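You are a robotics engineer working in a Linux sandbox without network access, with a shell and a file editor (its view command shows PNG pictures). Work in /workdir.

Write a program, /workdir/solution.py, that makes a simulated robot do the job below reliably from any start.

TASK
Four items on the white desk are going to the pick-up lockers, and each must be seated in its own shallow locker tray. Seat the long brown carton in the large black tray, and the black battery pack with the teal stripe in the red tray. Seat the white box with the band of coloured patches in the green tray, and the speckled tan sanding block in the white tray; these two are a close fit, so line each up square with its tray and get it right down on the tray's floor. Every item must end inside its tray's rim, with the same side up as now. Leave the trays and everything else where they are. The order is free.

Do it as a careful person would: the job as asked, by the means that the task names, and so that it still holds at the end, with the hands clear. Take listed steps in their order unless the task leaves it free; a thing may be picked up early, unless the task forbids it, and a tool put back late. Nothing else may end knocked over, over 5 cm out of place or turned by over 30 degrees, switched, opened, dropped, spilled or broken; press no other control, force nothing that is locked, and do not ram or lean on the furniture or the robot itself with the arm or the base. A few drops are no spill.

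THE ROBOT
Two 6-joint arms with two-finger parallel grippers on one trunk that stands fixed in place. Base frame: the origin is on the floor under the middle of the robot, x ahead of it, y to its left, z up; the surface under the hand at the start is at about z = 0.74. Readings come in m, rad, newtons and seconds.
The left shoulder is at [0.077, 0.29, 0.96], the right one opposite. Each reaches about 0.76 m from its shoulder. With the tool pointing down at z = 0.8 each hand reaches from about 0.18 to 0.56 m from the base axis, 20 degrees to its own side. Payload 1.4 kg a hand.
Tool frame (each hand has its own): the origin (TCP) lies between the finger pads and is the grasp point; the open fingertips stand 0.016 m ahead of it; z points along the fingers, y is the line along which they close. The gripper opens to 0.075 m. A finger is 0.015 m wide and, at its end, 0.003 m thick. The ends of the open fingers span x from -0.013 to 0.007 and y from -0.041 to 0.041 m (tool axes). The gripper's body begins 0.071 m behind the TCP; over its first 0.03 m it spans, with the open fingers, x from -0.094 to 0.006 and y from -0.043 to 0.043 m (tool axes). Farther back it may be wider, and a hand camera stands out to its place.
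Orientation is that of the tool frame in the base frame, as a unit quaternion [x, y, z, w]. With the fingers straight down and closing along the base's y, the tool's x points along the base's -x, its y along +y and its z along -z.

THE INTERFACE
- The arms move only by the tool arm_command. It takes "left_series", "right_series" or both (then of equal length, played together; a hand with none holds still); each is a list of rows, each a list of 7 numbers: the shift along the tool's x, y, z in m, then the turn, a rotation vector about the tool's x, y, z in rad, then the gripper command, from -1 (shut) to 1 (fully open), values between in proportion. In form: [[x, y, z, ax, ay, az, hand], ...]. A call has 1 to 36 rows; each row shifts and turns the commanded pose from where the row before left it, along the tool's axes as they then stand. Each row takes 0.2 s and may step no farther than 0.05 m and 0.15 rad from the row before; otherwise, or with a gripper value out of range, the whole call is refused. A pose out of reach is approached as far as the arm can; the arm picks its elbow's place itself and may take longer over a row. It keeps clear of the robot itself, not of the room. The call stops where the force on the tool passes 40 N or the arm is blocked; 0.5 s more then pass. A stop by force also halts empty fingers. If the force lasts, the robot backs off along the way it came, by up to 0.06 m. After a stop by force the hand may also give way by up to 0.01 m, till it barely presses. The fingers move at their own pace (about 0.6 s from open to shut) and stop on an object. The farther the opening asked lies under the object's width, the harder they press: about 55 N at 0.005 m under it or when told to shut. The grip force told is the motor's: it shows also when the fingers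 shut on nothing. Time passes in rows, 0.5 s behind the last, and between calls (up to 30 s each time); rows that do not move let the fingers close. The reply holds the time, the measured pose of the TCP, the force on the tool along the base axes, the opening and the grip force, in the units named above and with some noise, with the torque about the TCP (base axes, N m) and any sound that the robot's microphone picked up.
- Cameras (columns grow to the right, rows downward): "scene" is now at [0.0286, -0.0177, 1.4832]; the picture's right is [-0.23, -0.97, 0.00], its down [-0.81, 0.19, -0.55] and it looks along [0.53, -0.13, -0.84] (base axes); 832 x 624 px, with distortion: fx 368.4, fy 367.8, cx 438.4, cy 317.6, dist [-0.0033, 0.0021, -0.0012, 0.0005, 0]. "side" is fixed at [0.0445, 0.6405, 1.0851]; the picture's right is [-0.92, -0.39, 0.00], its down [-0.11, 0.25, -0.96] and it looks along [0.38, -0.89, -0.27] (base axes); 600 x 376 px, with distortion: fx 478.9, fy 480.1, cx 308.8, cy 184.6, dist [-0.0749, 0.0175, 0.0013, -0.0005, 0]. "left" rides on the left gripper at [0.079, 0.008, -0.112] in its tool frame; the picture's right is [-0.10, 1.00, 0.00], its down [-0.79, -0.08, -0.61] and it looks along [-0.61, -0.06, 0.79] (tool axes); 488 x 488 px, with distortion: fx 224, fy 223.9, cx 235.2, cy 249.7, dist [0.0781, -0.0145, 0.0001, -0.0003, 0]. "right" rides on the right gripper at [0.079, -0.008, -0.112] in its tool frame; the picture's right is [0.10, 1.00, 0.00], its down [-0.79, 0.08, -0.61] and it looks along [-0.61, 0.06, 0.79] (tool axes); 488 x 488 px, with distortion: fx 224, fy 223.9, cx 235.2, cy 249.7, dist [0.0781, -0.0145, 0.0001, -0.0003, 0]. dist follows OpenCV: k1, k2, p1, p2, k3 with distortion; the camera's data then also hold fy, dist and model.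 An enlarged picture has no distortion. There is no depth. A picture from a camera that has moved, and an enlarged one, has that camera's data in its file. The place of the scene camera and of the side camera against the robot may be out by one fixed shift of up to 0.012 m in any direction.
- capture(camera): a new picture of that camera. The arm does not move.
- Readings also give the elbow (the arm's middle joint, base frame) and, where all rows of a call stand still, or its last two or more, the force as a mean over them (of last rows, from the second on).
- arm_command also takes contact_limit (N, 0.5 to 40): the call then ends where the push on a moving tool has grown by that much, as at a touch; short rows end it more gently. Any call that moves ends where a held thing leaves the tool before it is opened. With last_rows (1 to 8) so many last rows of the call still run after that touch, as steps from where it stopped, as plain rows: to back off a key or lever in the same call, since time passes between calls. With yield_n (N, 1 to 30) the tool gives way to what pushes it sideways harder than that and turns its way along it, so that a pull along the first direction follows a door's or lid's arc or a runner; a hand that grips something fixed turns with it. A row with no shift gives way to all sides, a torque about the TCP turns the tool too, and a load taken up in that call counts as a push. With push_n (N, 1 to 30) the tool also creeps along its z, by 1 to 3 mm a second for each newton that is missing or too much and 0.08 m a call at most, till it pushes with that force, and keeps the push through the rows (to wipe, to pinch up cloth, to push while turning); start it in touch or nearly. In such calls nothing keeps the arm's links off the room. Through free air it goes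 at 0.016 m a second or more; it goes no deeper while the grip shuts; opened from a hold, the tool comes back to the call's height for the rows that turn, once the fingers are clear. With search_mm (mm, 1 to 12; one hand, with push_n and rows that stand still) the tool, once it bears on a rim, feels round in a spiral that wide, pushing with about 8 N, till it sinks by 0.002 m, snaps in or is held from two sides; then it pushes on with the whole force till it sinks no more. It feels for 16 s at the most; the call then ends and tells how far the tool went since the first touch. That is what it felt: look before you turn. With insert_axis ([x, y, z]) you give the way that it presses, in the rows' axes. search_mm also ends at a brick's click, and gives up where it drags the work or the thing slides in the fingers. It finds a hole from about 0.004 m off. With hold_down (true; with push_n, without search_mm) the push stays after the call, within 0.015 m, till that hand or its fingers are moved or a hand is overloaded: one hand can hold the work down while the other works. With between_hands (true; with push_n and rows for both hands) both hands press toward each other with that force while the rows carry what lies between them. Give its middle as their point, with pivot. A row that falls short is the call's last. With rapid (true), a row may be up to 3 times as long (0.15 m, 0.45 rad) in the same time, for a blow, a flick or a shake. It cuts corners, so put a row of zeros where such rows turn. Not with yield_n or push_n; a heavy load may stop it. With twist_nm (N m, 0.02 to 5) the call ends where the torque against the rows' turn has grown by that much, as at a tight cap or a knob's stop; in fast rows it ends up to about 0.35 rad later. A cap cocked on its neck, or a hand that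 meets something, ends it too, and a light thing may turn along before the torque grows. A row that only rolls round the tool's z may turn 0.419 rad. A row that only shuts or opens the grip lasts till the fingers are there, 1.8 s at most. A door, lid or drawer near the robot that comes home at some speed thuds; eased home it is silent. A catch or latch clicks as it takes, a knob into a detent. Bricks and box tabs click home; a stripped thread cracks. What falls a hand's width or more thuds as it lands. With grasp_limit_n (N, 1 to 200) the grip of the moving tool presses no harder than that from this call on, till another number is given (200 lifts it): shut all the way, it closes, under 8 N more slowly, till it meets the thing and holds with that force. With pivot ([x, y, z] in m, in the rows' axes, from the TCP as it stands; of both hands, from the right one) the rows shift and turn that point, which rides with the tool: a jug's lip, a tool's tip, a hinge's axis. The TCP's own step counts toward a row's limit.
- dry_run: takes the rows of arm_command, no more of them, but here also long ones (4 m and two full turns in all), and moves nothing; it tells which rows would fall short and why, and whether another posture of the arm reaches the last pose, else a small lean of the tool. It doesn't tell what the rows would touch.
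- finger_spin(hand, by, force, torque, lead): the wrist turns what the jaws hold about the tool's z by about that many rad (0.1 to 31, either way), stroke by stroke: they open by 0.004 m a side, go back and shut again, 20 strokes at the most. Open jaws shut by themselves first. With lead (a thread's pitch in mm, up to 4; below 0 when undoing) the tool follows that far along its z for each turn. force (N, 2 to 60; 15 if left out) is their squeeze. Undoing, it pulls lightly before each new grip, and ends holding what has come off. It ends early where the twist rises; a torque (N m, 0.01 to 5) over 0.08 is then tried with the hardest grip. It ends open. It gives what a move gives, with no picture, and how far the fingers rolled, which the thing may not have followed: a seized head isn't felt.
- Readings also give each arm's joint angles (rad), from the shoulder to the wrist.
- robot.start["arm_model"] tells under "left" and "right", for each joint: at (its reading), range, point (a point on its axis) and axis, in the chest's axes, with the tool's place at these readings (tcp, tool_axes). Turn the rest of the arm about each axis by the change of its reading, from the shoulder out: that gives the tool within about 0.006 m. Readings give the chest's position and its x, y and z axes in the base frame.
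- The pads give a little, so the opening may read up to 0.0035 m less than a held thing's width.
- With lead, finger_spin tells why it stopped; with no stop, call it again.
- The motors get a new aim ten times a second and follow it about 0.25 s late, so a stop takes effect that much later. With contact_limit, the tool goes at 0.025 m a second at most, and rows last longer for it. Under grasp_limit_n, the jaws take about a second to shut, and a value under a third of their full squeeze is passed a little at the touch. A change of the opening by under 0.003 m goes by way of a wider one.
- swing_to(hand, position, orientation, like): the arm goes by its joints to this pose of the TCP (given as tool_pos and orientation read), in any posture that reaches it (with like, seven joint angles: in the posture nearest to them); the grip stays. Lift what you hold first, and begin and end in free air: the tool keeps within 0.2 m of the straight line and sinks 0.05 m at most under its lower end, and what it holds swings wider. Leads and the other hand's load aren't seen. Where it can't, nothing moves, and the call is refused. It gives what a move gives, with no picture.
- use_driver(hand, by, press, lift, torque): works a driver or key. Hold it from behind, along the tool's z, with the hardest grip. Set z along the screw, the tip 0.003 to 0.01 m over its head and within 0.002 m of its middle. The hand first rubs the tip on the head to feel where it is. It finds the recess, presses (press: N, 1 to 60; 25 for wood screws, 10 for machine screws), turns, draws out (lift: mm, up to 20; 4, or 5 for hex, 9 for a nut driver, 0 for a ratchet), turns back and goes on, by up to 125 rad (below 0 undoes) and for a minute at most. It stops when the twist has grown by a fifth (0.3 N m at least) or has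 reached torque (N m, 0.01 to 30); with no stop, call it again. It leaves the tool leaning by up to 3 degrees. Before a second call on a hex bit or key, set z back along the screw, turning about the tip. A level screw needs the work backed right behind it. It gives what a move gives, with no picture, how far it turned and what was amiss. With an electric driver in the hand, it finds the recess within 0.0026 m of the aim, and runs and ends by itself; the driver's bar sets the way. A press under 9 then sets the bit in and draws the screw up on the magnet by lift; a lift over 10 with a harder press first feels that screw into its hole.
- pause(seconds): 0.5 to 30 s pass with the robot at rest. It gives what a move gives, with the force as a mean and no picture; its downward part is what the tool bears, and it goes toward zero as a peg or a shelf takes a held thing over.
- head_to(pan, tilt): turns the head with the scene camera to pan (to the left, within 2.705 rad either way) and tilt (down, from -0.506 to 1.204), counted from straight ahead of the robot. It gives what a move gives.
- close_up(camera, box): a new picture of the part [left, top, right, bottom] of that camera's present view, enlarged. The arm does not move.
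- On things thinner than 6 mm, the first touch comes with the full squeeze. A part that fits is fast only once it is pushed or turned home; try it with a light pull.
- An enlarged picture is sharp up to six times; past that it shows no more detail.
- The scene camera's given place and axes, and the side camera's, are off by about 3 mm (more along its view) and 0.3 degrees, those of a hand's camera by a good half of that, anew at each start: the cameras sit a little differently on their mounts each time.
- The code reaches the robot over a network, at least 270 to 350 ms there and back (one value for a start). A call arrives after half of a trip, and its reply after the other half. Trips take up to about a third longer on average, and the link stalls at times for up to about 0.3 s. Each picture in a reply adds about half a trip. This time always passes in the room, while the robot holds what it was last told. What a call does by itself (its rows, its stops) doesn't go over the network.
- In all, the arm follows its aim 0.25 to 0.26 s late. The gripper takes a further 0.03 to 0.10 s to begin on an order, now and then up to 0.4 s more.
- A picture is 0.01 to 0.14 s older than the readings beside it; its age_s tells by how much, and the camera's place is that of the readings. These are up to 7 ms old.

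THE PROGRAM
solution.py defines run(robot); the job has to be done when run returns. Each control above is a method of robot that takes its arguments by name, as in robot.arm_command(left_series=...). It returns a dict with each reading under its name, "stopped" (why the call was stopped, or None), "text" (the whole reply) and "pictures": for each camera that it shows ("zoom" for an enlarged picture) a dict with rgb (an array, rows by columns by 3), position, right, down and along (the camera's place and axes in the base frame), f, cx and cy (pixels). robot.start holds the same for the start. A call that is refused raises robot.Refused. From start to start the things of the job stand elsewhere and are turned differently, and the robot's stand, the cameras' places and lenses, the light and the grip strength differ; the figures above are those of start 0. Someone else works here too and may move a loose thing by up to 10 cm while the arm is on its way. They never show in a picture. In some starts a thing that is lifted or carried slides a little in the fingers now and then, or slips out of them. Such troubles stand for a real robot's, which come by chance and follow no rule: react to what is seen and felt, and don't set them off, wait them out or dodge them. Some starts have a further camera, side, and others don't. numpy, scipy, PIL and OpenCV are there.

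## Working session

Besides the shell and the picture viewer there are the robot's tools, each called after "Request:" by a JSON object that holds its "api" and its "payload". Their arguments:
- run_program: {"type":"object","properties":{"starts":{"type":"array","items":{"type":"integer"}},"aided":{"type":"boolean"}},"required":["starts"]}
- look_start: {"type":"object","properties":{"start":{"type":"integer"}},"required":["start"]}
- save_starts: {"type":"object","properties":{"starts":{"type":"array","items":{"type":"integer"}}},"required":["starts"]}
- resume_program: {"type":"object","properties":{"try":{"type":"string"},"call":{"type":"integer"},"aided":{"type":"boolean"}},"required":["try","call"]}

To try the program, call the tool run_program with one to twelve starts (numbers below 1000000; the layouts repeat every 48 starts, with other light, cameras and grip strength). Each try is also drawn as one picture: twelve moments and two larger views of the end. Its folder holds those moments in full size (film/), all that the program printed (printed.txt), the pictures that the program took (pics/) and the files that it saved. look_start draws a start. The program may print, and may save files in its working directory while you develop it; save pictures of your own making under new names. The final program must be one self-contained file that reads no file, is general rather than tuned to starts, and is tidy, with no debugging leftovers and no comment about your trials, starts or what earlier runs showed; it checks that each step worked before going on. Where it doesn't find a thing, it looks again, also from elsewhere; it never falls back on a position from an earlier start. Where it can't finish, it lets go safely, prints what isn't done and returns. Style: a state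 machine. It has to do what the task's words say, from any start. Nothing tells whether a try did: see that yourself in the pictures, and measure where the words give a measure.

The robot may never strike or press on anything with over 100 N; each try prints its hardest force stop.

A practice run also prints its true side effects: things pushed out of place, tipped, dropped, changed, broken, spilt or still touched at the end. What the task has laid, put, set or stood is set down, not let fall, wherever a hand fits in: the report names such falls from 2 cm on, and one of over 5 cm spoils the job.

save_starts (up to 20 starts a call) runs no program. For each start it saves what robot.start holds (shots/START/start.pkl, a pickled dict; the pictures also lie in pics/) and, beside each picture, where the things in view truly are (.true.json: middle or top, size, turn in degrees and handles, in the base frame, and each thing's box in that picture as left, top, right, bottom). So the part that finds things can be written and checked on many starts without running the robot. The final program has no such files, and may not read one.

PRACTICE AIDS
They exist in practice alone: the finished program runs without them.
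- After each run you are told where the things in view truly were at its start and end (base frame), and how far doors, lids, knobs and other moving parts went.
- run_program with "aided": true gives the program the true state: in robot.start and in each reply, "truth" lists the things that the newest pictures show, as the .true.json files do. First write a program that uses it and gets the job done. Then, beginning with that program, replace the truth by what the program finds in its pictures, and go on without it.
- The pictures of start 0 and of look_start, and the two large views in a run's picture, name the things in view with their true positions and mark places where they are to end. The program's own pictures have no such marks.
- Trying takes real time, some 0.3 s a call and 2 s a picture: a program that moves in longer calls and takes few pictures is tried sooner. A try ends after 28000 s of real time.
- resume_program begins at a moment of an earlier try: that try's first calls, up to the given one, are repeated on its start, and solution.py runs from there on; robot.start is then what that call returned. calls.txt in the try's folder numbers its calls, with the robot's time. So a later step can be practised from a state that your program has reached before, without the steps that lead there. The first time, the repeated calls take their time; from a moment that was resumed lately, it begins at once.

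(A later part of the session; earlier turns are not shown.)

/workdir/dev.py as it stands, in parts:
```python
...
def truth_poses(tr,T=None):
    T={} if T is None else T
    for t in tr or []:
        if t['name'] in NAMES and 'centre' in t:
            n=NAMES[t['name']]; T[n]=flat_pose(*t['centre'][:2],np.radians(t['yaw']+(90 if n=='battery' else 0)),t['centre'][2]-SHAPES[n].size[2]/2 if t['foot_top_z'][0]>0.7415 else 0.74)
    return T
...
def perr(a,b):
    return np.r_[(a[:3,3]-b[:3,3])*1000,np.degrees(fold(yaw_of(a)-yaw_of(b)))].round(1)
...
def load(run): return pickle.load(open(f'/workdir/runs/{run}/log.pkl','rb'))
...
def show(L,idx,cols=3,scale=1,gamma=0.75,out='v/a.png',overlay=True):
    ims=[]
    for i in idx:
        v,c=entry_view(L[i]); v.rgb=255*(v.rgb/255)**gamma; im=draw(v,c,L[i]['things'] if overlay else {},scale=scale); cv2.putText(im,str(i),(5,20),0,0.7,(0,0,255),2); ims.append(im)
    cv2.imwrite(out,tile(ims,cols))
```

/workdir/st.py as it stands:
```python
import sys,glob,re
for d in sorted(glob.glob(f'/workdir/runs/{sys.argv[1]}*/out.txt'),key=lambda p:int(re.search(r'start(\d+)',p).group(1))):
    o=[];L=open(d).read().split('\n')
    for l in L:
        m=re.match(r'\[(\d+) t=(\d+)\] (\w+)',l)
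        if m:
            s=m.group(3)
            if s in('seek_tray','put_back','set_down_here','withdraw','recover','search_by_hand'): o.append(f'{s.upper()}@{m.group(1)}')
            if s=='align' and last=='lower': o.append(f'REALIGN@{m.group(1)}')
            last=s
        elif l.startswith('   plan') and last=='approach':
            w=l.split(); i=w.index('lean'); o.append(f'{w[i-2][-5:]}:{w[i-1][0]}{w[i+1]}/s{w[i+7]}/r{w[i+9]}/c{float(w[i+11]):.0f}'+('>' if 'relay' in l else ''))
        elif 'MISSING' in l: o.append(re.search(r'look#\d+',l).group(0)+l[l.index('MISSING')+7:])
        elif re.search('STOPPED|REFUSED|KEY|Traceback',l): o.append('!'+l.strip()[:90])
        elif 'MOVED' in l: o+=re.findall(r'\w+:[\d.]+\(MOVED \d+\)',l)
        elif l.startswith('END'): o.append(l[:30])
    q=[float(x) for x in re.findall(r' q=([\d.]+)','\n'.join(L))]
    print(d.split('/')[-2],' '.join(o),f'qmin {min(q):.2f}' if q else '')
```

Request:
{"api": "run_program", "payload": {"starts": [1,9,19,14,15,17,18,7], "aided": true}}

```text
start 1: the program ran to its end; ended at 1163 s after 663 calls; force stops 0; side effects: none; picture: runs/013_start1/film.png
truly, at the start (base frame, m): small carton middle [0.423, -0.088, 0.766], turned -173.0 degrees; scrap tray top [0.539, -0.211, 0.744], turned 175.0 degrees; box of colour swatches middle [0.562, 0.065, 0.762], turned -172.0 degrees; pass tray top [0.37, 0.045, 0.744], turned 0.0 degrees; sanding block middle [0.522, 0.166, 0.755], turned 174.0 degrees; bearing tray top [0.37, 0.145, 0.744], turned 0.0 degrees; battery pack middle [0.691, 0.04, 0.765], turned -82.0 degrees; reject tray top [0.57, -0.07, 0.744], turned -90.0 degrees; bearing tray middle [0.37, 0.145, 0.748], turned 0.0 degrees; pass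 tray middle [0.37, 0.045, 0.748], turned 0.0 degrees; printed feather ornament middle [0.467, 0.327, 0.804], turned -30.0 degrees; scrap tray middle [0.539, -0.211, 0.75], turned 175.0 degrees; reject tray middle [0.57, -0.07, 0.748], turned -90.0 degrees; computer mouse middle [0.515, 0.4, 0.763], turned -65.0 degrees; hair spray can cap middle [0.485, 0.5, 0.963], turned -82.0 degrees; hair spray can middle [0.485, 0.5, 0.855], turned -82.0 degrees
truly, at the end (base frame, m): small carton middle [0.564, -0.26, 0.777], turned 173.0 degrees; scrap tray top [0.561, -0.252, 0.744], turned 180.0 degrees; box of colour swatches middle [0.369, 0.044, 0.766], turned -180.0 degrees; pass tray top [0.37, 0.045, 0.744], turned 0.0 degrees; sanding block middle [0.373, 0.144, 0.759], turned 180.0 degrees; bearing tray top [0.374, 0.145, 0.744], turned 0.0 degrees; battery pack middle [0.589, -0.072, 0.769], turned -166.0 degrees; reject tray top [0.589, -0.074, 0.744], turned -76.0 degrees; left tent flap middle [0.361, -0.577, 1.138], turned to 0.0 degrees (shut 0.0, open 88.0); hair spray can cap middle [0.485, 0.5, 0.963], turned -82.0 degrees; left tent left zip middle [0.351, -0.358, 1.413], slid to 0.0 (shut 0.0, open 0.637); printed feather ornament middle [0.467, 0.327, 0.804], turned -30.0 degrees; bearing tray middle [0.374, 0.145, 0.748], turned 0.0 degrees; hair spray can middle [0.485, 0.5, 0.855], turned -82.0 degrees; left tent hem middle [0.361, -0.578, 0.78], turned to 0.0 degrees (shut 0.0, open 88.0); pass tray middle [0.37, 0.045, 0.748], turned 0.0 degrees
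truly, parts that move: left tent flap turns from 0 (shut) to 88 (open) degrees: 0 at the start, 0 to 0 on the way, 0 at the end; left tent hem turns from 0 (shut) to 88 (open) degrees: 0 at the start, 0 to 0 on the way, 0 at the end; table lamp switch turns from -19 (shut) to 19 (open) degrees: 19 at the start, 19 to 19 on the way, 19 at the end; left tent left zip slides from 0 (shut) to 637 (open) mm: 0 at the start, 0 to 0 on the way, 0 at the end
Not done: the sanding block is not seated in the white tray.
Not done: the carton is not seated in the black tray.

start 9: the program ran to its end; ended at 517 s after 335 calls; force stops 0; side effects: none; picture: runs/013_start9/film.png
truly, at the start (base frame, m): small carton middle [0.404, -0.07, 0.766], turned -169.0 degrees; scrap tray top [0.42, -0.21, 0.744], turned 0.0 degrees; box of colour swatches middle [0.519, 0.038, 0.762], turned -1.0 degrees; pass tray top [0.37, 0.045, 0.744], turned 0.0 degrees; sanding block middle [0.541, 0.145, 0.755], turned 33.0 degrees; bearing tray top [0.37, 0.145, 0.744], turned 0.0 degrees; battery pack middle [0.678, 0.07, 0.765], turned -59.0 degrees; reject tray top [0.672, -0.096, 0.744], turned -143.0 degrees; bearing tray middle [0.37, 0.145, 0.748], turned 0.0 degrees; printed feather ornament middle [0.467, 0.327, 0.804], turned -30.0 degrees; pass tray middle [0.37, 0.045, 0.748], turned 0.0 degrees; scrap tray middle [0.42, -0.21, 0.75], turned 0.0 degrees; computer mouse middle [0.515, 0.4, 0.763], turned -65.0 degrees; hair spray can cap middle [0.485, 0.5, 0.963], turned -82.0 degrees; hair spray can middle [0.485, 0.5, 0.855], turned -82.0 degrees; table lamp middle [0.695, 0.456, 0.981], turned -76.0 degrees
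truly, at the end (base frame, m): small carton middle [0.419, -0.212, 0.77], turned 179.0 degrees; scrap tray top [0.42, -0.21, 0.744], turned 0.0 degrees; box of colour swatches middle [0.368, 0.045, 0.766], turned 0.0 degrees; pass tray top [0.37, 0.045, 0.744], turned 0.0 degrees; sanding block middle [0.37, 0.144, 0.759], turned 0.0 degrees; bearing tray top [0.371, 0.145, 0.744], turned 0.0 degrees; battery pack middle [0.679, -0.091, 0.769], turned -54.0 degrees; reject tray top [0.671, -0.097, 0.744], turned -142.0 degrees; left tent flap middle [0.361, -0.577, 1.138], turned to 0.0 degrees (shut 0.0, open 88.0); hair spray can cap middle [0.485, 0.5, 0.963], turned -82.0 degrees; printed feather ornament middle [0.467, 0.327, 0.804], turned -30.0 degrees; bearing tray middle [0.371, 0.145, 0.748], turned 0.0 degrees; scrap tray middle [0.42, -0.21, 0.75], turned 0.0 degrees; hair spray can middle [0.485, 0.5, 0.855], turned -82.0 degrees; left tent hem middle [0.361, -0.578, 0.78], turned to 0.0 degrees (shut 0.0, open 88.0); pass tray middle [0.37, 0.045, 0.748], turned 0.0 degrees
truly, parts that move: left tent flap turns from 0 (shut) to 88 (open) degrees: 0 at the start, 0 to 0 on the way, 0 at the end; left tent hem turns from 0 (shut) to 88 (open) degrees: 0 at the start, 0 to 0 on the way, 0 at the end; table lamp switch turns from -19 (shut) to 19 (open) degrees: 19 at the start, 19 to 19 on the way, 19 at the end
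All four items are seated.

start 19: the program ran to its end; ended at 689 s after 432 calls; force stops 0; side effects: none; picture: runs/013_start19/film.png
truly, at the start (base frame, m): small carton middle [0.376, -0.151, 0.766], turned -176.0 degrees; scrap tray top [0.41, -0.278, 0.744], turned 16.0 degrees; box of colour swatches middle [0.495, -0.038, 0.762], turned 170.0 degrees; pass tray top [0.365, -0.015, 0.744], turned -3.0 degrees; sanding block middle [0.617, 0.11, 0.755], turned -91.0 degrees; bearing tray top [0.37, 0.095, 0.744], turned 0.0 degrees; battery pack middle [0.685, -0.058, 0.765], turned -117.0 degrees; reject tray top [0.61, -0.197, 0.744], turned 14.0 degrees; bearing tray middle [0.37, 0.095, 0.748], turned 0.0 degrees; pass tray middle [0.365, -0.015, 0.748], turned -3.0 degrees; printed feather ornament middle [0.467, 0.277, 0.804], turned -30.0 degrees; scrap tray middle [0.41, -0.278, 0.75], turned 16.0 degrees; computer mouse middle [0.515, 0.35, 0.763], turned -65.0 degrees; reject tray middle [0.61, -0.197, 0.748], turned 14.0 degrees; hair spray can cap middle [0.485, 0.45, 0.963], turned -82.0 degrees; hair spray can middle [0.485, 0.45, 0.855], turned -82.0 degrees
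truly, at the end (base frame, m): small carton middle [0.41, -0.276, 0.77], turned -165.0 degrees; scrap tray top [0.41, -0.278, 0.744], turned 16.0 degrees; box of colour swatches middle [0.364, -0.014, 0.766], turned 177.0 degrees; pass tray top [0.365, -0.015, 0.744], turned -3.0 degrees; sanding block middle [0.37, 0.096, 0.759], turned -1.0 degrees; bearing tray top [0.369, 0.095, 0.744], turned -1.0 degrees; battery pack middle [0.608, -0.198, 0.769], turned -75.0 degrees; reject tray top [0.61, -0.197, 0.744], turned 14.0 degrees; hair spray can cap middle [0.485, 0.45, 0.963], turned -82.0 degrees; left tent flap middle [0.361, -0.627, 1.138], turned to 0.0 degrees (shut 0.0, open 88.0); scrap tray middle [0.41, -0.278, 0.75], turned 16.0 degrees; printed feather ornament middle [0.467, 0.277, 0.804], turned -30.0 degrees; hair spray can middle [0.485, 0.45, 0.855], turned -82.0 degrees; bearing tray middle [0.369, 0.095, 0.748], turned -1.0 degrees; computer mouse middle [0.515, 0.35, 0.763], turned -65.0 degrees
truly, parts that move: left tent flap turns from 0 (shut) to 88 (open) degrees: 0 at the start, 0 to 0 on the way, 0 at the end; left tent left zip slides from 0 (shut) to 637 (open) mm: 0 at the start, 0 to 0 on the way, 0 at the end; table lamp switch turns from -19 (shut) to 19 (open) degrees: 19 at the start, 19 to 19 on the way, 19 at the end; left tent hem turns from 0 (shut) to 88 (open) degrees: 0 at the start, 0 to 0 on the way, 0 at the end
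All four items are seated.

start 14: the program ran to its end; ended at 462 s after 317 calls; force stops 0; side effects: none; picture: runs/013_start14/film.png
truly, at the start (base frame, m): small carton middle [0.391, -0.107, 0.766], turned -3.0 degrees; scrap tray top [0.45, -0.233, 0.744], turned 3.0 degrees; box of colour swatches middle [0.512, 0.061, 0.762], turned -3.0 degrees; pass tray top [0.37, 0.045, 0.744], turned 0.0 degrees; sanding block middle [0.618, 0.159, 0.755], turned -19.0 degrees; bearing tray top [0.37, 0.145, 0.744], turned 0.0 degrees; battery pack middle [0.668, 0.058, 0.765], turned -97.0 degrees; reject tray top [0.657, -0.06, 0.744], turned -56.0 degrees; bearing tray middle [0.37, 0.145, 0.748], turned 0.0 degrees; pass tray middle [0.37, 0.045, 0.748], turned 0.0 degrees; scrap tray middle [0.45, -0.233, 0.75], turned 3.0 degrees; printed feather ornament middle [0.467, 0.327, 0.804], turned -30.0 degrees; hair spray can cap middle [0.485, 0.5, 0.963], turned -82.0 degrees; computer mouse middle [0.515, 0.4, 0.763], turned -65.0 degrees; reject tray middle [0.657, -0.06, 0.748], turned -56.0 degrees; hair spray can middle [0.485, 0.5, 0.855], turned -82.0 degrees
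truly, at the end (base frame, m): small carton middle [0.449, -0.23, 0.77], turned 2.0 degrees; scrap tray top [0.45, -0.233, 0.744], turned 3.0 degrees; box of colour swatches middle [0.371, 0.043, 0.766], turned 0.0 degrees; pass tray top [0.37, 0.045, 0.744], turned 0.0 degrees; sanding block middle [0.372, 0.146, 0.759], turned 0.0 degrees; bearing tray top [0.371, 0.145, 0.744], turned 0.0 degrees; battery pack middle [0.659, -0.059, 0.769], turned -146.0 degrees; reject tray top [0.657, -0.06, 0.744], turned -56.0 degrees; left tent flap middle [0.361, -0.577, 1.138], turned to 0.0 degrees (shut 0.0, open 88.0); hair spray can cap middle [0.485, 0.5, 0.963], turned -82.0 degrees; printed feather ornament middle [0.467, 0.327, 0.804], turned -30.0 degrees; bearing tray middle [0.371, 0.145, 0.748], turned 0.0 degrees; hair spray can middle [0.485, 0.5, 0.855], turned -82.0 degrees; scrap tray middle [0.45, -0.233, 0.75], turned 3.0 degrees; left tent hem middle [0.361, -0.578, 0.78], turned to 0.0 degrees (shut 0.0, open 88.0); computer mouse middle [0.515, 0.4, 0.763], turned -65.0 degrees
truly, parts that move: left tent flap turns from 0 (shut) to 88 (open) degrees: 0 at the start, 0 to 0 on the way, 0 at the end; left tent hem turns from 0 (shut) to 88 (open) degrees: 0 at the start, 0 to 0 on the way, 0 at the end; table lamp switch turns from -19 (shut) to 19 (open) degrees: 19 at the start, 19 to 19 on the way, 19 at the end
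All four items are seated.

start 15: the program ran to its end; ended at 510 s after 318 calls; force stops 0; side effects: none; picture: runs/013_start15/film.png
truly, at the start (base frame, m): small carton middle [0.344, -0.14, 0.766], turned -37.0 degrees; scrap tray top [0.344, -0.289, 0.744], turned -5.0 degrees; box of colour swatches middle [0.46, -0.005, 0.762], turned 0.0 degrees; pass tray top [0.32, -0.005, 0.744], turned 0.0 degrees; sanding block middle [0.456, 0.104, 0.755], turned -159.0 degrees; bearing tray top [0.32, 0.095, 0.744], turned 0.0 degrees; battery pack middle [0.593, 0.078, 0.765], turned -81.0 degrees; reject tray top [0.584, -0.198, 0.744], turned -81.0 degrees; printed feather ornament middle [0.417, 0.277, 0.804], turned -30.0 degrees; bearing tray middle [0.32, 0.095, 0.748], turned 0.0 degrees; pass tray middle [0.32, -0.005, 0.748], turned 0.0 degrees; computer mouse middle [0.465, 0.35, 0.763], turned -65.0 degrees; scrap tray middle [0.344, -0.289, 0.75], turned -5.0 degrees; hair spray can cap middle [0.435, 0.45, 0.963], turned -82.0 degrees; hair spray can middle [0.435, 0.45, 0.855], turned -82.0 degrees; table lamp middle [0.645, 0.406, 0.981], turned -76.0 degrees
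truly, at the end (base frame, m): small carton middle [0.344, -0.288, 0.77], turned -5.0 degrees; box of colour swatches middle [0.32, -0.005, 0.766], turned 0.0 degrees; pass tray top [0.32, -0.005, 0.744], turned 0.0 degrees; sanding block middle [0.323, 0.094, 0.759], turned 180.0 degrees; bearing tray top [0.323, 0.094, 0.744], turned 0.0 degrees; battery pack middle [0.581, -0.198, 0.769], turned -164.0 degrees; reject tray top [0.584, -0.198, 0.744], turned -81.0 degrees; hair spray can cap middle [0.435, 0.45, 0.963], turned -82.0 degrees; printed feather ornament middle [0.417, 0.277, 0.804], turned -30.0 degrees; left tent flap middle [0.311, -0.627, 1.138], turned to 0.0 degrees (shut 0.0, open 88.0); hair spray can middle [0.435, 0.45, 0.855], turned -82.0 degrees; scrap tray middle [0.344, -0.289, 0.75], turned -5.0 degrees; bearing tray middle [0.323, 0.094, 0.748], turned 0.0 degrees; computer mouse middle [0.465, 0.35, 0.763], turned -65.0 degrees; padded mailer middle [0.511, 0.528, 0.843], turned -38.0 degrees; padded mailer middle [0.517, 0.531, 0.848], turned -38.0 degrees
truly, parts that move: left tent flap turns from 0 (shut) to 88 (open) degrees: 0 at the start, 0 to 0 on the way, 0 at the end; table lamp switch turns from -19 (shut) to 19 (open) degrees: 19 at the start, 19 to 19 on the way, 19 at the end; left tent hem turns from 0 (shut) to 88 (open) degrees: 0 at the start, 0 to 0 on the way, 0 at the end
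All four items are seated.

start 17: the program ran to its end; ended at 452 s after 307 calls; force stops 0; side effects: none; picture: runs/013_start17/film.png
truly, at the start (base frame, m): small carton middle [0.417, -0.142, 0.766], turned 165.0 degrees; scrap tray top [0.42, -0.26, 0.744], turned 0.0 degrees; box of colour swatches middle [0.528, -0.002, 0.762], turned -16.0 degrees; pass tray top [0.354, -0.012, 0.744], turned -7.0 degrees; sanding block middle [0.52, 0.1, 0.755], turned 0.0 degrees; bearing tray top [0.387, 0.105, 0.744], turned -174.0 degrees; battery pack middle [0.673, 0.09, 0.765], turned -110.0 degrees; reject tray top [0.597, -0.187, 0.744], turned -86.0 degrees; bearing tray middle [0.387, 0.105, 0.748], turned -174.0 degrees; pass tray middle [0.354, -0.012, 0.748], turned -7.0 degrees; scrap tray middle [0.42, -0.26, 0.75], turned 0.0 degrees; printed feather ornament middle [0.467, 0.277, 0.804], turned -30.0 degrees; hair spray can cap middle [0.485, 0.45, 0.963], turned -82.0 degrees; reject tray middle [0.597, -0.187, 0.748], turned -86.0 degrees; computer mouse middle [0.515, 0.35, 0.763], turned -65.0 degrees; hair spray can middle [0.485, 0.45, 0.855], turned -82.0 degrees
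truly, at the end (base frame, m): small carton middle [0.419, -0.261, 0.77], turned -180.0 degrees; scrap tray top [0.42, -0.26, 0.744], turned 0.0 degrees; box of colour swatches middle [0.352, -0.012, 0.766], turned -7.0 degrees; pass tray top [0.354, -0.012, 0.744], turned -7.0 degrees; sanding block middle [0.386, 0.104, 0.759], turned 6.0 degrees; bearing tray top [0.388, 0.105, 0.744], turned -173.0 degrees; battery pack middle [0.591, -0.177, 0.769], turned -172.0 degrees; reject tray top [0.597, -0.187, 0.744], turned -86.0 degrees; hair spray can cap middle [0.485, 0.45, 0.963], turned -82.0 degrees; left tent flap middle [0.361, -0.627, 1.138], turned to 0.0 degrees (shut 0.0, open 88.0); printed feather ornament middle [0.467, 0.277, 0.804], turned -30.0 degrees; hair spray can middle [0.485, 0.45, 0.855], turned -82.0 degrees; scrap tray middle [0.42, -0.26, 0.75], turned 0.0 degrees; bearing tray middle [0.388, 0.105, 0.748], turned -173.0 degrees; computer mouse middle [0.515, 0.35, 0.763], turned -65.0 degrees
truly, parts that move: left tent flap turns from 0 (shut) to 88 (open) degrees: 0 at the start, 0 to 0 on the way, 0 at the end; table lamp switch turns from -19 (shut) to 19 (open) degrees: 19 at the start, 19 to 19 on the way, 19 at the end; computer tower power button slides from 0 (shut) to 3 (open) mm: -0 at the start, -0 to -0 on the way, -0 at the end; left tent hem turns from 0 (shut) to 88 (open) degrees: 0 at the start, 0 to 0 on the way, 0 at the end
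All four items are seated.

start 18: the program ran to its end; ended at 461 s after 302 calls; force stops 0; side effects: none; picture: runs/013_start18/film.png
truly, at the start (base frame, m): small carton middle [0.381, -0.131, 0.766], turned -170.0 degrees; scrap tray top [0.36, -0.281, 0.744], turned -13.0 degrees; box of colour swatches middle [0.47, -0.015, 0.762], turned -52.0 degrees; pass tray top [0.305, -0.01, 0.744], turned -171.0 degrees; sanding block middle [0.484, 0.113, 0.755], turned 20.0 degrees; bearing tray top [0.338, 0.1, 0.744], turned 7.0 degrees; battery pack middle [0.591, 0.068, 0.765], turned 6.0 degrees; reject tray top [0.61, -0.136, 0.744], turned 168.0 degrees; scrap tray middle [0.36, -0.281, 0.75], turned -13.0 degrees; bearing tray middle [0.338, 0.1, 0.748], turned 7.0 degrees; printed feather ornament middle [0.417, 0.277, 0.804], turned -30.0 degrees; pass tray middle [0.305, -0.01, 0.748], turned -171.0 degrees; hair spray can cap middle [0.435, 0.45, 0.963], turned -82.0 degrees; reject tray middle [0.61, -0.136, 0.748], turned 168.0 degrees; computer mouse middle [0.465, 0.35, 0.763], turned -65.0 degrees; hair spray can middle [0.435, 0.45, 0.855], turned -82.0 degrees
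truly, at the end (base frame, m): small carton middle [0.359, -0.28, 0.77], turned 167.0 degrees; scrap tray top [0.36, -0.281, 0.744], turned -13.0 degrees; box of colour swatches middle [0.304, -0.011, 0.766], turned 9.0 degrees; pass tray top [0.305, -0.01, 0.744], turned -171.0 degrees; sanding block middle [0.34, 0.098, 0.759], turned 7.0 degrees; bearing tray top [0.34, 0.1, 0.744], turned 7.0 degrees; battery pack middle [0.615, -0.136, 0.769], turned -101.0 degrees; reject tray top [0.61, -0.136, 0.744], turned 168.0 degrees; hair spray can cap middle [0.435, 0.45, 0.963], turned -82.0 degrees; printed feather ornament middle [0.417, 0.277, 0.804], turned -30.0 degrees; left tent flap middle [0.311, -0.627, 1.138], turned to 0.0 degrees (shut 0.0, open 88.0); hair spray can middle [0.435, 0.45, 0.855], turned -82.0 degrees; scrap tray middle [0.36, -0.281, 0.75], turned -13.0 degrees; computer mouse middle [0.465, 0.35, 0.763], turned -65.0 degrees; bearing tray middle [0.34, 0.1, 0.748], turned 7.0 degrees; padded mailer middle [0.511, 0.528, 0.843], turned -38.0 degrees
truly, parts that move: left tent flap turns from 0 (shut) to 88 (open) degrees: 0 at the start, 0 to 0 on the way, 0 at the end; table lamp switch turns from -19 (shut) to 19 (open) degrees: 19 at the start, 19 to 19 on the way, 19 at the end; computer tower power button slides from 0 (shut) to 3 (open) mm: -0 at the start, -0 to -0 on the way, -0 at the end; left tent hem turns from 0 (shut) to 88 (open) degrees: 0 at the start, 0 to 0 on the way, 0 at the end
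All four items are seated.

start 7: the program ran to its end; ended at 546 s after 354 calls; force stops 0; side effects: none; picture: runs/013_start7/film.png
truly, at the start (base frame, m): small carton middle [0.421, -0.103, 0.766], turned -180.0 degrees; scrap tray top [0.471, -0.251, 0.744], turned -178.0 degrees; box of colour swatches middle [0.474, 0.0, 0.762], turned 89.0 degrees; pass tray top [0.37, -0.005, 0.744], turned 0.0 degrees; sanding block middle [0.651, 0.103, 0.755], turned -142.0 degrees; bearing tray top [0.353, 0.096, 0.744], turned -177.0 degrees; battery pack middle [0.675, -0.126, 0.765], turned -2.0 degrees; reject tray top [0.57, -0.12, 0.744], turned -90.0 degrees; scrap tray middle [0.471, -0.251, 0.75], turned -178.0 degrees; bearing tray middle [0.353, 0.096, 0.748], turned -177.0 degrees; pass tray middle [0.37, -0.005, 0.748], turned 0.0 degrees; reject tray middle [0.57, -0.12, 0.748], turned -90.0 degrees; printed feather ornament middle [0.467, 0.277, 0.804], turned -30.0 degrees; hair spray can cap middle [0.485, 0.45, 0.963], turned -82.0 degrees; computer mouse middle [0.515, 0.35, 0.763], turned -65.0 degrees; hair spray can middle [0.485, 0.45, 0.855], turned -82.0 degrees
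truly, at the end (base frame, m): small carton middle [0.47, -0.25, 0.77], turned -178.0 degrees; scrap tray top [0.471, -0.251, 0.744], turned -178.0 degrees; box of colour swatches middle [0.368, -0.006, 0.766], turned 0.0 degrees; pass tray top [0.37, -0.005, 0.744], turned 0.0 degrees; sanding block middle [0.354, 0.095, 0.759], turned -177.0 degrees; bearing tray top [0.355, 0.096, 0.744], turned -178.0 degrees; battery pack middle [0.57, -0.12, 0.769], turned 1.0 degrees; reject tray top [0.57, -0.12, 0.744], turned -90.0 degrees; hair spray can cap middle [0.485, 0.45, 0.963], turned -82.0 degrees; left tent flap middle [0.361, -0.627, 1.138], turned to 0.0 degrees (shut 0.0, open 88.0); printed feather ornament middle [0.467, 0.277, 0.804], turned -30.0 degrees; hair spray can middle [0.485, 0.45, 0.855], turned -82.0 degrees; bearing tray middle [0.355, 0.096, 0.748], turned -178.0 degrees; scrap tray middle [0.471, -0.251, 0.75], turned -178.0 degrees; computer mouse middle [0.515, 0.35, 0.763], turned -65.0 degrees
truly, parts that move: left tent flap turns from 0 (shut) to 88 (open) degrees: 0 at the start, 0 to 0 on the way, 0 at the end; left tent left zip slides from 0 (shut) to 637 (open) mm: 0 at the start, 0 to 0 on the way, 0 at the end; table lamp switch turns from -19 (shut) to 19 (open) degrees: 19 at the start, 19 to 19 on the way, 19 at the end; left tent hem turns from 0 (shut) to 88 (open) degrees: 0 at the start, 0 to 0 on the way, 0 at the end
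All four items are seated.
```

```bash
cd /workdir && python st.py 013
```

```text
013_start1 box:l30/s0/r53/c3 look#2 {'white box'} WITHDRAW@20 whox:0.68(MOVED 60) box:l25/s0/r81/c3 block:l20/s0/r87/c2 arton:r45/s0/r243/c4 look#39 {'black tray'} look#40 {'black tray'} look#41 {'black tray'} look#42 {'black tray'} SEEK_TRAY@216 blay:0.38(MOVED 113) PUT_BACK@218 SET_DOWN_HERE@218 !STOPPED 219 stopped in row 9 (right hand): the force on the tool changed by as much as was WITHDRAW@223 reay:0.65(MOVED 16) blay:0.33(MOVED 153) look#46 {'carton'} WITHDRAW@240 SEARCH_BY_HAND@257 arton:l50/s0/r273/c40 look#55 {'white tray'} WITHDRAW@294 caon:0.45(MOVED 9) SEARCH_BY_HAND@311 ttery:l55/s0/r19/c8 !STOPPED 359 stopped in row 3 (left hand): the held thing left the tool; the commanded pose RECOVER@359 WITHDRAW@361 SEARCH_BY_HAND@378 look#73 {'sanding block'} look#75 {'sanding block', 'white tray'} WITHDRAW@396 ttery:l55/s0/r26/c7 look#95 {'carton'} WITHDRAW@496 caon:0.52(MOVED 8) arton:l25/s0/r172/c43> WITHDRAW@534 sack:0.50(MOVED 11) arton:l25/s0/r170/c44> WITHDRAW@566 arton:l50/s0/r286/c37 WITHDRAW@603 arton:l50/s0/r287/c36 WITHDRAW@646 sack:0.54(MOVED 10) END calls 663 t 1161.5 cpu 167 qmin 0.27
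013_start7 box:r25/s0/r56/c5 block:l55/s7/r26/c10 look#34 {'carton'} arton:r10/s0/r117/c3 ttery:r45/s20/r14/c24 END calls 354 t 545.1 cpu 42.8 qmin 0.00
013_start9 box:l20/s0/r44/c4 look#2 {'white box'} WITHDRAW@18 whox:0.70(MOVED 53) box:l35/s0/r51/c3 block:l20/s0/r46/c3 arton:r20/s0/r145/c2 ttery:r55/s7/r5/c20 END calls 335 t 516.7 cpu 46.4 qmin 0.48
013_start14 box:l20/s0/r75/c2 block:l30/s0/r65/c4 arton:r10/s0/r143/c4 ttery:l55/s0/r84/c7 END calls 317 t 461.9 cpu 39.5 qmin 0.41
013_start15 box:r20/s0/r59/c3 look#2 {'white box'} WITHDRAW@19 whox:0.72(MOVED 78) box:r15/s0/r57/c3 block:l15/s0/r104/c2 arton:r30/s0/r221/c6 ttery:r55/s7/r17/c17 END calls 318 t 509.1 cpu 49.9 qmin 0.00
013_start17 box:l30/s0/r66/c3 block:l20/s0/r80/c2 arton:r10/s0/r141/c2 ttery:l55/s0/r92/c14 END calls 307 t 451.3 cpu 41.9 qmin 0.00
013_start18 box:l20/s0/r54/c3 block:l15/s0/r80/c2 arton:r25/s0/r229/c4 ttery:r50/s16/r19/c12 look#48 {'battery'} WITHDRAW@226 ttery:r50/s16/r19/c12 END calls 302 t 460.8 cpu 50.2 qmin 0.00
013_start19 box:r20/s0/r64/c2 block:l-15/s16/r8/c27 RECOVER@90 WITHDRAW@91 sack:0.65(MOVED 10) block:l45/s16/r11/c20 REALIGN@213 block:l10/s0/r124/c2 arton:r5/s0/r170/c3 ttery:r40/s16/r14/c18 END calls 432 t 688.4 cpu 60.6 qmin 0.26
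```

View /workdir/runs/013_start1/film.png

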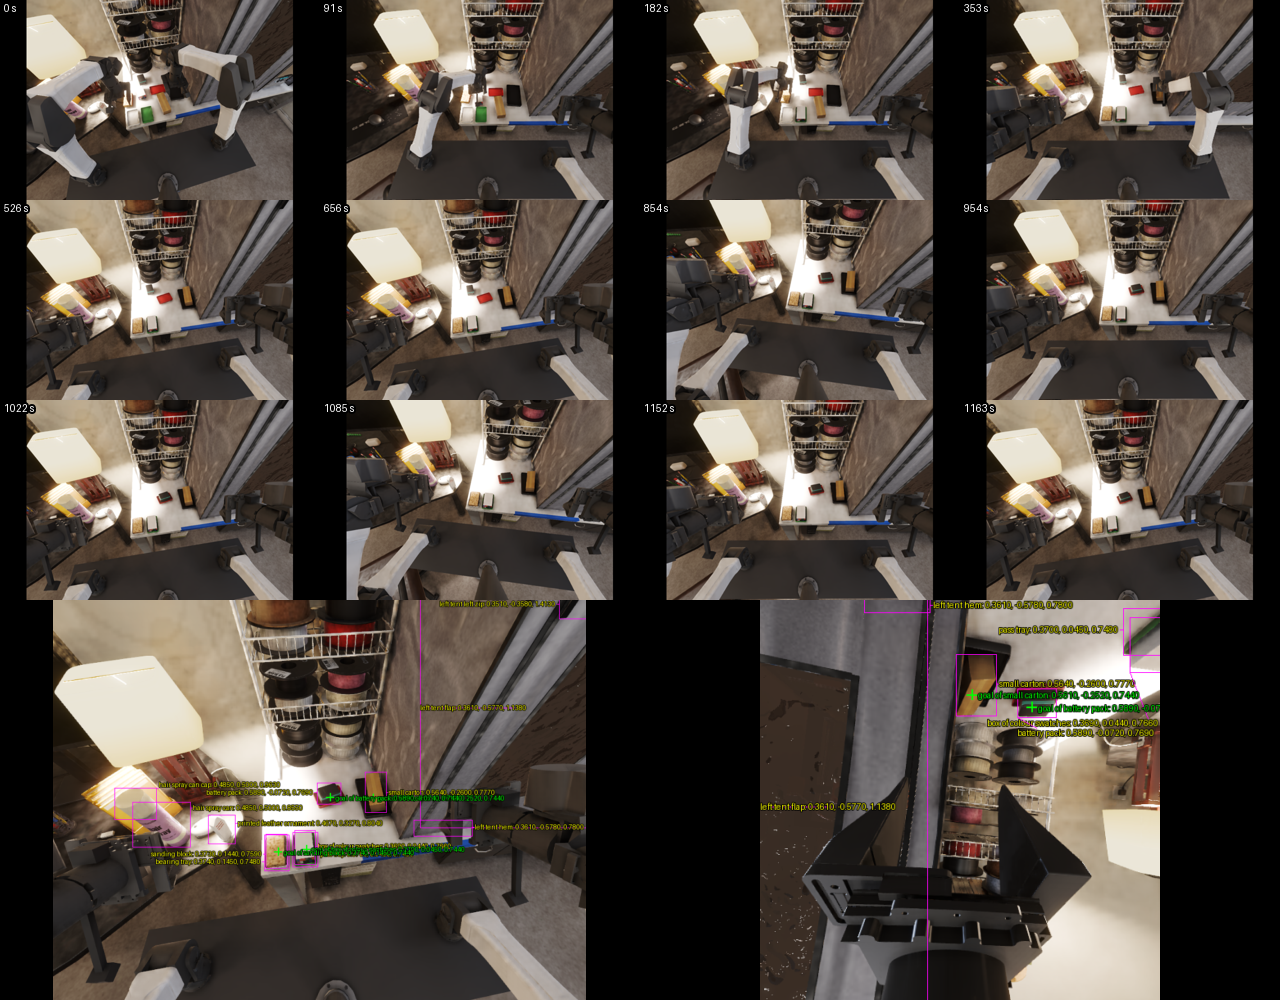

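```bash
cd /workdir && awk '/choose/{c++} c==4' runs/013_start1/out.txt | cut -c1-210 | head -90
```

```text
[160 t=260] choose 
   plan carton right lean 40 along -15 z 36 skew 0 spare 237 cost 3.6 
[160 t=260] approach carton
        mv 23 [ 188.9  207.  -213.8] miss [-1.8  1.8 -2.7]mm [-0.1 -0.   0.8]d sag [ 0.2  0.   0.   0.   0.  -0.1] F [-0.2, 0.3, 1.1]
   look#31 q=0.68 err [-0.3  0.2  9. ]mm [-0.1 -3.1  2.8]d gray:0.75/30 reay:0.73/76 blay:0.54/125 caon:0.76/61 bary:0.80/43 whox:0.84/20
      lag [-1.4 -1.2 -3.1] F [-0.2, 0.3, 1.1] w 0.0751
        mv 1 [ 2.4 -2.4 -6.8] miss [-1.1 -0.9 -2.4]mm [-0.3  0.1 -0.1]d sag [ 0.2  0.   0.   0.2 -0.2  0.4] F [1.5, -0.2, 2.4]
   plan carton right lean 45 along -15 z 35 skew 0 spare 243 cost 3.7 
[167 t=279] descend carton
        mv 5 [  1.1   0.9 -25.6] miss [-1.4 -0.7 -1.7]mm [-0.1  0.3 -0.1]d sag [ 0.2  0.   0.   0.2 -0.2  0.4] F [-1.1, 0.3, 2.1]
   look#32 q=0.61 err [ 0.4 -0.4  8.7]mm [-0.5 -2.9  2.6]d gray:0.67/25 reay:0.67/26 blay:0.49/120 caon:0.75/72 bary:0.72/26 whox:0.77/16
      lag [-2.3 -0.3 -4.4] F [-1.1, 0.3, 2.1] w 0.0751
        mv 1 [1.  1.6 1.9] miss [-1.4 -0.5 -1.7]mm [-0.2  0.4 -0.1]d sag [ 0.2  0.   0.   0.2 -0.2  0.4] F [1.8, 0.6, -1.7]
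        mv 1 [1.4 0.5 1.7] miss [-0.2 -0.5 -0.1]mm [ 0.2  0.  -0.1]d sag [ 0.2  0.   0.  -0.1 -0.2  0.4] F [2.0, 1.2, -0.9]
        mv 8 [  0.2   0.5 -46.9] miss [-1.3 -0.5 -1.9]mm [-0.3  0.1  0. ]d sag [ 0.2  0.   0.  -0.1 -0.2  0.3] F [-1.1, -1.2, 2.5]
   look#33 q=0.58 err [ 0.9 -1.3  8.3]mm [-0.5 -3.1  2.4]d gray:0.57/25 blay:0.53/59 caon:0.78/23
      lag [-2.2 -0.3 -3.2] F [-1.1, -1.2, 2.5] w 0.0751
        mv 1 [0.9 1.5 2.4] miss [-0.9 -0.9 -1.6]mm [-0.2  0.1 -0.1]d sag [ 0.2  0.   0.  -0.1 -0.2  0.3] F [-0.5, -0.7, -2.6]
        mv 1 [0.9 0.9 1.6] miss [1.1 0.3 1. ]mm [ 0.2 -0.  -0.1]d sag [ 0.2 -0.2 -0.1  0.   0.   0.2] F [-0.2, 1.3, -2.5]
[183 t=301] grasp carton
   width 0.0571 18.9
[185 t=304] lift carton
        mv 3 [ 0.  0. 22.] miss [-0.6  0.4  0.1]mm [0.1 0.5 0.2]d sag [ 0.2 -0.2 -0.1  0.   0.   0.2] F [1.4, 1.4, -2.9]
   look#34 q=0.56 err [0.1 0.3 8.5]mm [-0.7 -2.9  2.6]d gray:0.67/27 blay:0.50/97 whox:0.90/17
      lag [4.  2.8 7.4] F [1.4, 1.4, -2.9] w 0.0565 hold [-14.1  -0.   36.3] d [ 0. -0. -0.]mm [0. 0. 0.]d
[188 t=308] route carton
        mv 2 [ 0.   0.  14.1] miss [-5.1 -3.2 -4.6]mm [-0.8  0.9  0.1]d sag [ 0.2 -0.2 -0.1 -0.  -0.2  0.2] F [0.2, -0.2, -4.1]
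        mv 1 [5.1 3.2 4.6] miss [-1.3 -0.7 -0.8]mm [-0.1  0.4 -0. ]d sag [ 0.2 -0.3 -0.7 -0.  -0.2  0.2] F [-0.8, 0.9, -3.7]
        mv 2 [ 24.7 -24.4   0.6] miss [-0.9  0.2  0.5]mm [-0.1  0.   0.1]d sag [ 0.2 -0.3 -0.7 -0.4 -0.3  0.2] F [-2.7, -1.8, -0.1]
   look#35 q=0.53 err [0.5 0.5 9.2]mm [-1.1 -2.8  2.4]d gray:0.59/9 blay:0.57/64
      lag [8.2 3.9 3.7] F [-2.7, -1.8, -0.1] w 0.0565 hold [-14.1  -0.   36.3] d [ 0. -0. -0.]mm [0. 0. 0.]d
        mv 2 [ 24.  -25.4  -1.4] miss [-3.   0.1 -1.9]mm [-0.2  0.6 -0. ]d sag [ 0.1 -0.2 -0.8 -0.5 -0.2  0.2] F [-3.4, -1.2, -0.3]
   look#36 q=0.41 err [2.4 3.2 7.5]mm [-0.8 -3.3  2.2]d blay:0.38/61 bary:0.80/9
      lag [9.8 2.3 4.5] F [-3.4, -1.2, -0.3] w 0.0565 hold [-14.1  -0.   36.3] d [ 0. -0. -0.]mm [0. 0. 0.]d
        mv 1 [ 12.8 -15.4   3.6] miss [-0.2 -1.6 -1.1]mm [0.1 0.6 0. ]d sag [-0.1 -0.2 -0.9 -0.5 -0.2  0. ] F [-3.8, -1.0, -1.0]
   look#37 q=0.35 err [2.1 7.6 6.1]mm [-0.6 -3.5  1.6]d reay:0.52/9 blay:0.25/57 bary:0.76/14
      lag [8.2 2.6 4.3] F [-3.8, -1.0, -1.0] w 0.0565 hold [-8.8 -0.6 32.1] d [ 5.3 -0.6 -4.2]mm [0.4 0.5 0.8]d
        mv 1 [ 12.2 -15.2   2.4] miss [ 0.6  1.4 -0.6]mm [0.5 0.2 0.3]d sag [-0.1 -0.2 -0.9 -0.6 -0.3  0. ] F [-3.5, -0.2, 0.6]
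   look#38 q=0.40 err [-2.2  8.2  4.7]mm [-0.6 -3.8  1.3]d reay:0.44/24 blay:0.23/65 bary:0.79/31
      lag [ 9.5 -0.5  5.2] F [-3.5, -0.2, 0.6] w 0.0565 hold [-8.9 -0.9 32.8] d [-0.1 -0.2  0.7]mm [ 0.6 -0.3 -0. ]d
        mv 1 [ 15.3 -14.6   1.9] miss [-0.8 12.9 -1.4]mm [2.1 0.3 1.1]d sag [-0.1 -0.2 -0.9 -0.7 -0.5 -0.1] F [-3.9, 1.6, 0.2]
   look#39 q=0.41 err [-4.1  8.4  4.7]mm [-0.5 -4.1  1.1]d reay:0.40/33 blay:0.20/59 bary:0.80/38 MISSING {'black tray'}
      lag [  9.6 -13.8   5.1] F [-3.9, 1.6, 0.2] w 0.0565 hold [-9.1 -0.6 33.5] d [-0.1  0.3  0.7]mm [-0.7 -0.3  0. ]d
        mv 1 [ 14.4 -25.5   1.3] miss [-0.2 18.8  1.5]mm [3.4 0.2 2. ]d sag [-0.9 -0.2 -0.9 -0.3 -2.  -1.3] F [-4.9, 6.0, -0.5]
   look#40 q=0.40 err [-6.   7.7  4.8]mm [-0.4 -4.2  1.1]d reay:0.43/40 blay:0.16/68 bary:0.78/45 MISSING {'black tray'}
      lag [  9.7 -33.1   2.1] F [-4.9, 6.0, -0.5] w 0.0567 hold [-9.1 -0.6 33.5] d [-0. -0. -0.]mm [0. 0. 0.]d
        mv 1 [ 13.8 -30.7  -1.7] miss [-0.8 28.   2.7]mm [ 4.4 -0.   3. ]d sag [-1.9 -0.2 -0.9 -0.2 -5.1 -3. ] F [-6.4, 9.9, 0.6]
   look#41 q=0.44 err [-7.2  8.3  4.9]mm [ 0.  -3.9  1.2]d reay:0.44/47 blay:0.14/53 bary:0.74/61 MISSING {'black tray'}
      lag [ 11.1 -61.1   2.1] F [-6.4, 9.9, 0.6] w 0.0567 hold [-9.1 -0.6 33.5] d [-0. -0. -0.]mm [0. 0. 0.]d
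        mv 1 [ 13.7 -41.   -2.9] miss [  7.1 -41.5   5.1]mm [-5.3 -0.3 -2.7]d sag [-3.6 -0.1 -0.9  0.3 -5.7 -5. ] F [-3.5, 0.0, 0.3]
[215 t=340] align carton
   look#42 q=0.27 err [-7.2  8.3  4.9]mm [ 0.  -3.9  1.2]d reay:0.43/33 blay:0.04/21 MISSING {'black tray'}
      lag [  1.  -10.5  -0.9] F [-3.5, 0.0, 0.3] w 0.0567 hold [-9.1 -0.6 33.5] d [-0. -0. -0.]mm [0. 0. 0.]d
[216 t=340] seek_tray carton
   search#43 gray:0.00 reay:0.15 caon:0.02 bary:0.00 sack:0.00 whay:0.00 whox:0.00 blay:0.38(MOVED 113)
[218 t=340] route carton
[218 t=340] put_back carton
[218 t=340] route carton
[218 t=340] set_down_here carton
   STOPPED 219 stopped in row 9 (right hand): the force on the tool changed by as much as was asked; the commanded pose now lies on the row's line, as far along as the tool got t: 345.5
left_tool_pos: [0.2222, 0.2972, 1.0664]
left_orientation: [-0.001, 0.92, 0.0, 0.392]
left_wrist_force: [0.1, -0.2, -0.2]
left_ft_torque: [0.04, 0.03, -0.02]
left_grip_width: 0.0751
left_grip_force: 0.1
left_joint angles: [0.04, -0.913, 0.0, 2.121, 1.126, 1.599, 0.028]
left_elbow: [-0.1287, 
[223 t=351] withdraw carton
        mv 5 [ 0.   0.  43.9] miss [-4.1  0.  -7. ]mm [ 0.5  1.2 -0.4]d sag [-0.5  0.   0.   0.  -0.9 -0. ] F [-0.3, 2.5, -3.4]
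        mv 1 [4.1 0.  7. ] miss [-3.4  0.  -5.3]mm [ 0.2  1.  -0.1]d sag [-0.5 -0.5 -0.2  0.  -1.2 -0.7] F [1.5, 2.2, -4.0]
[231 t=362] survey 
        mv 22 [-329.8  -45.3  224.4] miss [ 0.2 -6.8  8.3]mm [-2.  -1.9 -1.1]d sag [-0.5 -0.9 -0.4 -0.5 -1.4 -1. ] F [0.6, -0.7, -0.1]
   search#44 gray:0.59 reay:0.65(MOVED 16) blay:0.33(MOVED 153) bary:0.77 sack:0.63 whay:0.71 whox:0.70
   search#45 gray:0.58 reay:0.66 blay:0.35 bary:0.74 sack:0.68 whay:0.69 whox:0.74 caon:0.42
   seated ['sanding block', 'white box'] unseen [] hard set()
```

```bash
cd /workdir && cat dev.py
```

```text
import glob, pickle, time, json, os
for f in sorted(glob.glob('/workdir/src/[a-y]_*.py')): exec(compile(open(f).read(),f,'exec'))
np.set_printoptions(precision=4,suppress=True,linewidth=200)
NAMES={'small carton':'carton','battery pack':'battery','box of colour swatches':'white box','sanding block':'sanding block','scrap tray':'black tray','reject tray':'red tray','pass tray':'green tray','bearing tray':'white tray'}
def truth_poses(tr,T=None):
    T={} if T is None else T
    for t in tr or []:
        if t['name'] in NAMES and 'centre' in t:
            n=NAMES[t['name']]; T[n]=flat_pose(*t['centre'][:2],np.radians(t['yaw']+(90 if n=='battery' else 0)),t['centre'][2]-SHAPES[n].size[2]/2 if t['foot_top_z'][0]>0.7415 else 0.74)
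    return T
def draw(view,camera,things,scale=1,col=(0,255,255),img=None):
    im=cv2.resize(view.rgb[:,:,::-1].astype('uint8'),None,fx=scale,fy=scale,interpolation=cv2.INTER_CUBIC) if img is None else img
    if img is None and view.hidden.any():
        cs,_=cv2.findContours(cv2.resize(view.hidden,None,fx=scale,fy=scale,interpolation=0),cv2.RETR_LIST,cv2.CHAIN_APPROX_SIMPLE); cv2.drawContours(im,cs,-1,(255,100,0),1)
    for n,f in things.items():
        P=Pieces(view,camera,{n:f},things)
        for p,t in zip(P.pixels,P.tangent):
            a,b=[tuple(np.rint(((p+s*t*0.4+0.5)*scale-0.5)*16).astype(int).tolist()) for s in(-1,1)]
            cv2.line(im,a,b,col,1,cv2.LINE_AA,4)
    return im
def tile(ims,cols):
    h=max(i.shape[0] for i in ims); w=max(i.shape[1] for i in ims)
    ims=[np.pad(i,((0,h-i.shape[0]),(0,w-i.shape[1]),(0,0))) for i in ims]
    while len(ims)%cols: ims.append(ims[0]*0)
    return np.vstack([np.hstack(ims[i:i+cols]) for i in range(0,len(ims),cols)])
def perr(a,b):
    return np.r_[(a[:3,3]-b[:3,3])*1000,np.degrees(fold(yaw_of(a)-yaw_of(b)))].round(1)
def shot_truth(s):
    T={}
    for f in glob.glob(f'/workdir/shots/{s}/pics/*.true.json'):
        tr=json.load(open(f))['things']; truth_poses(tr,T)
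        for t in tr:
            if 'top' in t and t['name'] in NAMES and NAMES[t['name']] not in T: T[NAMES[t['name']]]=flat_pose(*t['top'][:2],np.radians(t['yaw']))
    return T
def load(run): return pickle.load(open(f'/workdir/runs/{run}/log.pkl','rb'))
def entry_view(e):
    if e['kind']=='search':
        v=View(e['pic'],e['mount']); v.camera=e['camera']; return v,v.camera
    v=View(e['pic'],e['mount']); hide_palm(v); hide_fingers(v,e['opening'])
    return v,nudged(v.camera@inverse(v.mount),e['error'])@v.mount
def show(L,idx,cols=3,scale=1,gamma=0.75,out='v/a.png',overlay=True):
    ims=[]
    for i in idx:
        v,c=entry_view(L[i]); v.rgb=255*(v.rgb/255)**gamma; im=draw(v,c,L[i]['things'] if overlay else {},scale=scale); cv2.putText(im,str(i),(5,20),0,0.7,(0,0,255),2); ims.append(im)
    cv2.imwrite(out,tile(ims,cols))
```

```bash
cd /workdir && python - <<'E'
from dev import *
L=load('013_start1')
for i in range(33,43):
    T=truth_poses(L[i]['truth'])
    print(i,{k:(perr(L[i]['things'][k],v)) for k,v in T.items() if k in('carton','black tray','red tray') and k in L[i]['things']}, [ (t['name'],t.get('centre'),t.get('yaw')) for t in L[i]['truth'] if t['name'] in('small carton','scrap tray') and 'centre' in t])
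show(L,range(33,42),3,0.55)
E
```

```text
33 {'carton': array([ 4.6, -3.6,  0. ,  0.7]), 'red tray': array([ 4.8, -3.4,  0. , -0.2]), 'black tray': array([ 5.3, -3.8,  0. ,  0.8])} [('small carton', [0.423, -0.088, 0.766], -173.0), ('scrap tray', [0.539, -0.211, 0.75], 175.0)]
34 {'carton': array([10.3, -4.4, 23.7,  0.2]), 'red tray': array([ 4.8, -3.4,  0. , -0.2]), 'black tray': array([ 5.7, -4.7,  0. ,  0.9])} [('small carton', [0.417, -0.083, 0.767], -172.0), ('scrap tray', [0.539, -0.211, 0.75], 175.0)]
35 {'carton': array([10.2, -3.1, 22.8, -0.5]), 'red tray': array([ 4.8, -3.4,  0. , -0.2]), 'black tray': array([ 5.7, -5.2,  0. ,  1.2])} [('small carton', [0.44, -0.11, 0.782], -174.0), ('scrap tray', [0.539, -0.211, 0.75], 175.0)]
36 {'carton': array([12.1,  0.1, 20.8,  0.1]), 'black tray': array([ 1.9,  4.8,  0. , -3. ]), 'red tray': array([-0.9, -2.2,  0. , -5.2])} [('small carton', [0.461, -0.136, 0.779], -177.0), ('scrap tray', [0.542, -0.221, 0.75], 180.0)]
37 {'carton': array([ 7.2,  4.4, 23.1, -1.3]), 'black tray': array([-2.1, 16.5,  0. , -5. ]), 'red tray': array([ -8.1,  -2.3,   0. , -10.2])} [('small carton', [0.473, -0.153, 0.782], -178.0), ('scrap tray', [0.546, -0.234, 0.75], -178.0)]
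38 {'carton': array([ 3. ,  5.1, 20.8, -2. ]), 'black tray': array([-7. , 32. ,  0. , -3.5]), 'red tray': array([-11.9,  -1.5,   0. , -14.1])} [('small carton', [0.486, -0.167, 0.784], -178.0), ('scrap tray', [0.551, -0.25, 0.75], -179.0)]
39 {'carton': array([ 1.6,  5.5, 20.6, -2.2]), 'black tray': array([-8. , 33.3,  0. , -2.5]), 'red tray': array([-11.4,  -0.4,   0. , -13.7])} [('small carton', [0.5, -0.168, 0.784], -178.0), ('scrap tray', [0.552, -0.252, 0.75], 180.0)]
40 {'carton': array([ 0.8,  1.9, 21.6, -0.5]), 'black tray': array([-8.7, 32.7,  0. , -2.4]), 'red tray': array([-10.2,   0.4,   0. , -13.1])} [('small carton', [0.513, -0.171, 0.786], -180.0), ('scrap tray', [0.552, -0.252, 0.75], -180.0)]
41 {'carton': array([ 0.6,  1.5, 21.7, -0.6]), 'black tray': array([-10.5,  32.2,   0. ,  -2.4]), 'red tray': array([ -9.5,   0.9,   0. , -12. ])} [('small carton', [0.525, -0.172, 0.787], -180.0), ('scrap tray', [0.553, -0.252, 0.75], 180.0)]
42 {'carton': array([-0.2,  5.9, 21. , -0.6]), 'black tray': array([-10.5,  32.2,   0. ,  -2.4]), 'red tray': array([ -9.5,   0.9,   0. , -12. ])} [('small carton', [0.547, -0.266, 0.79], 173.0), ('scrap tray', [0.553, -0.252, 0.75], 180.0)]
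```

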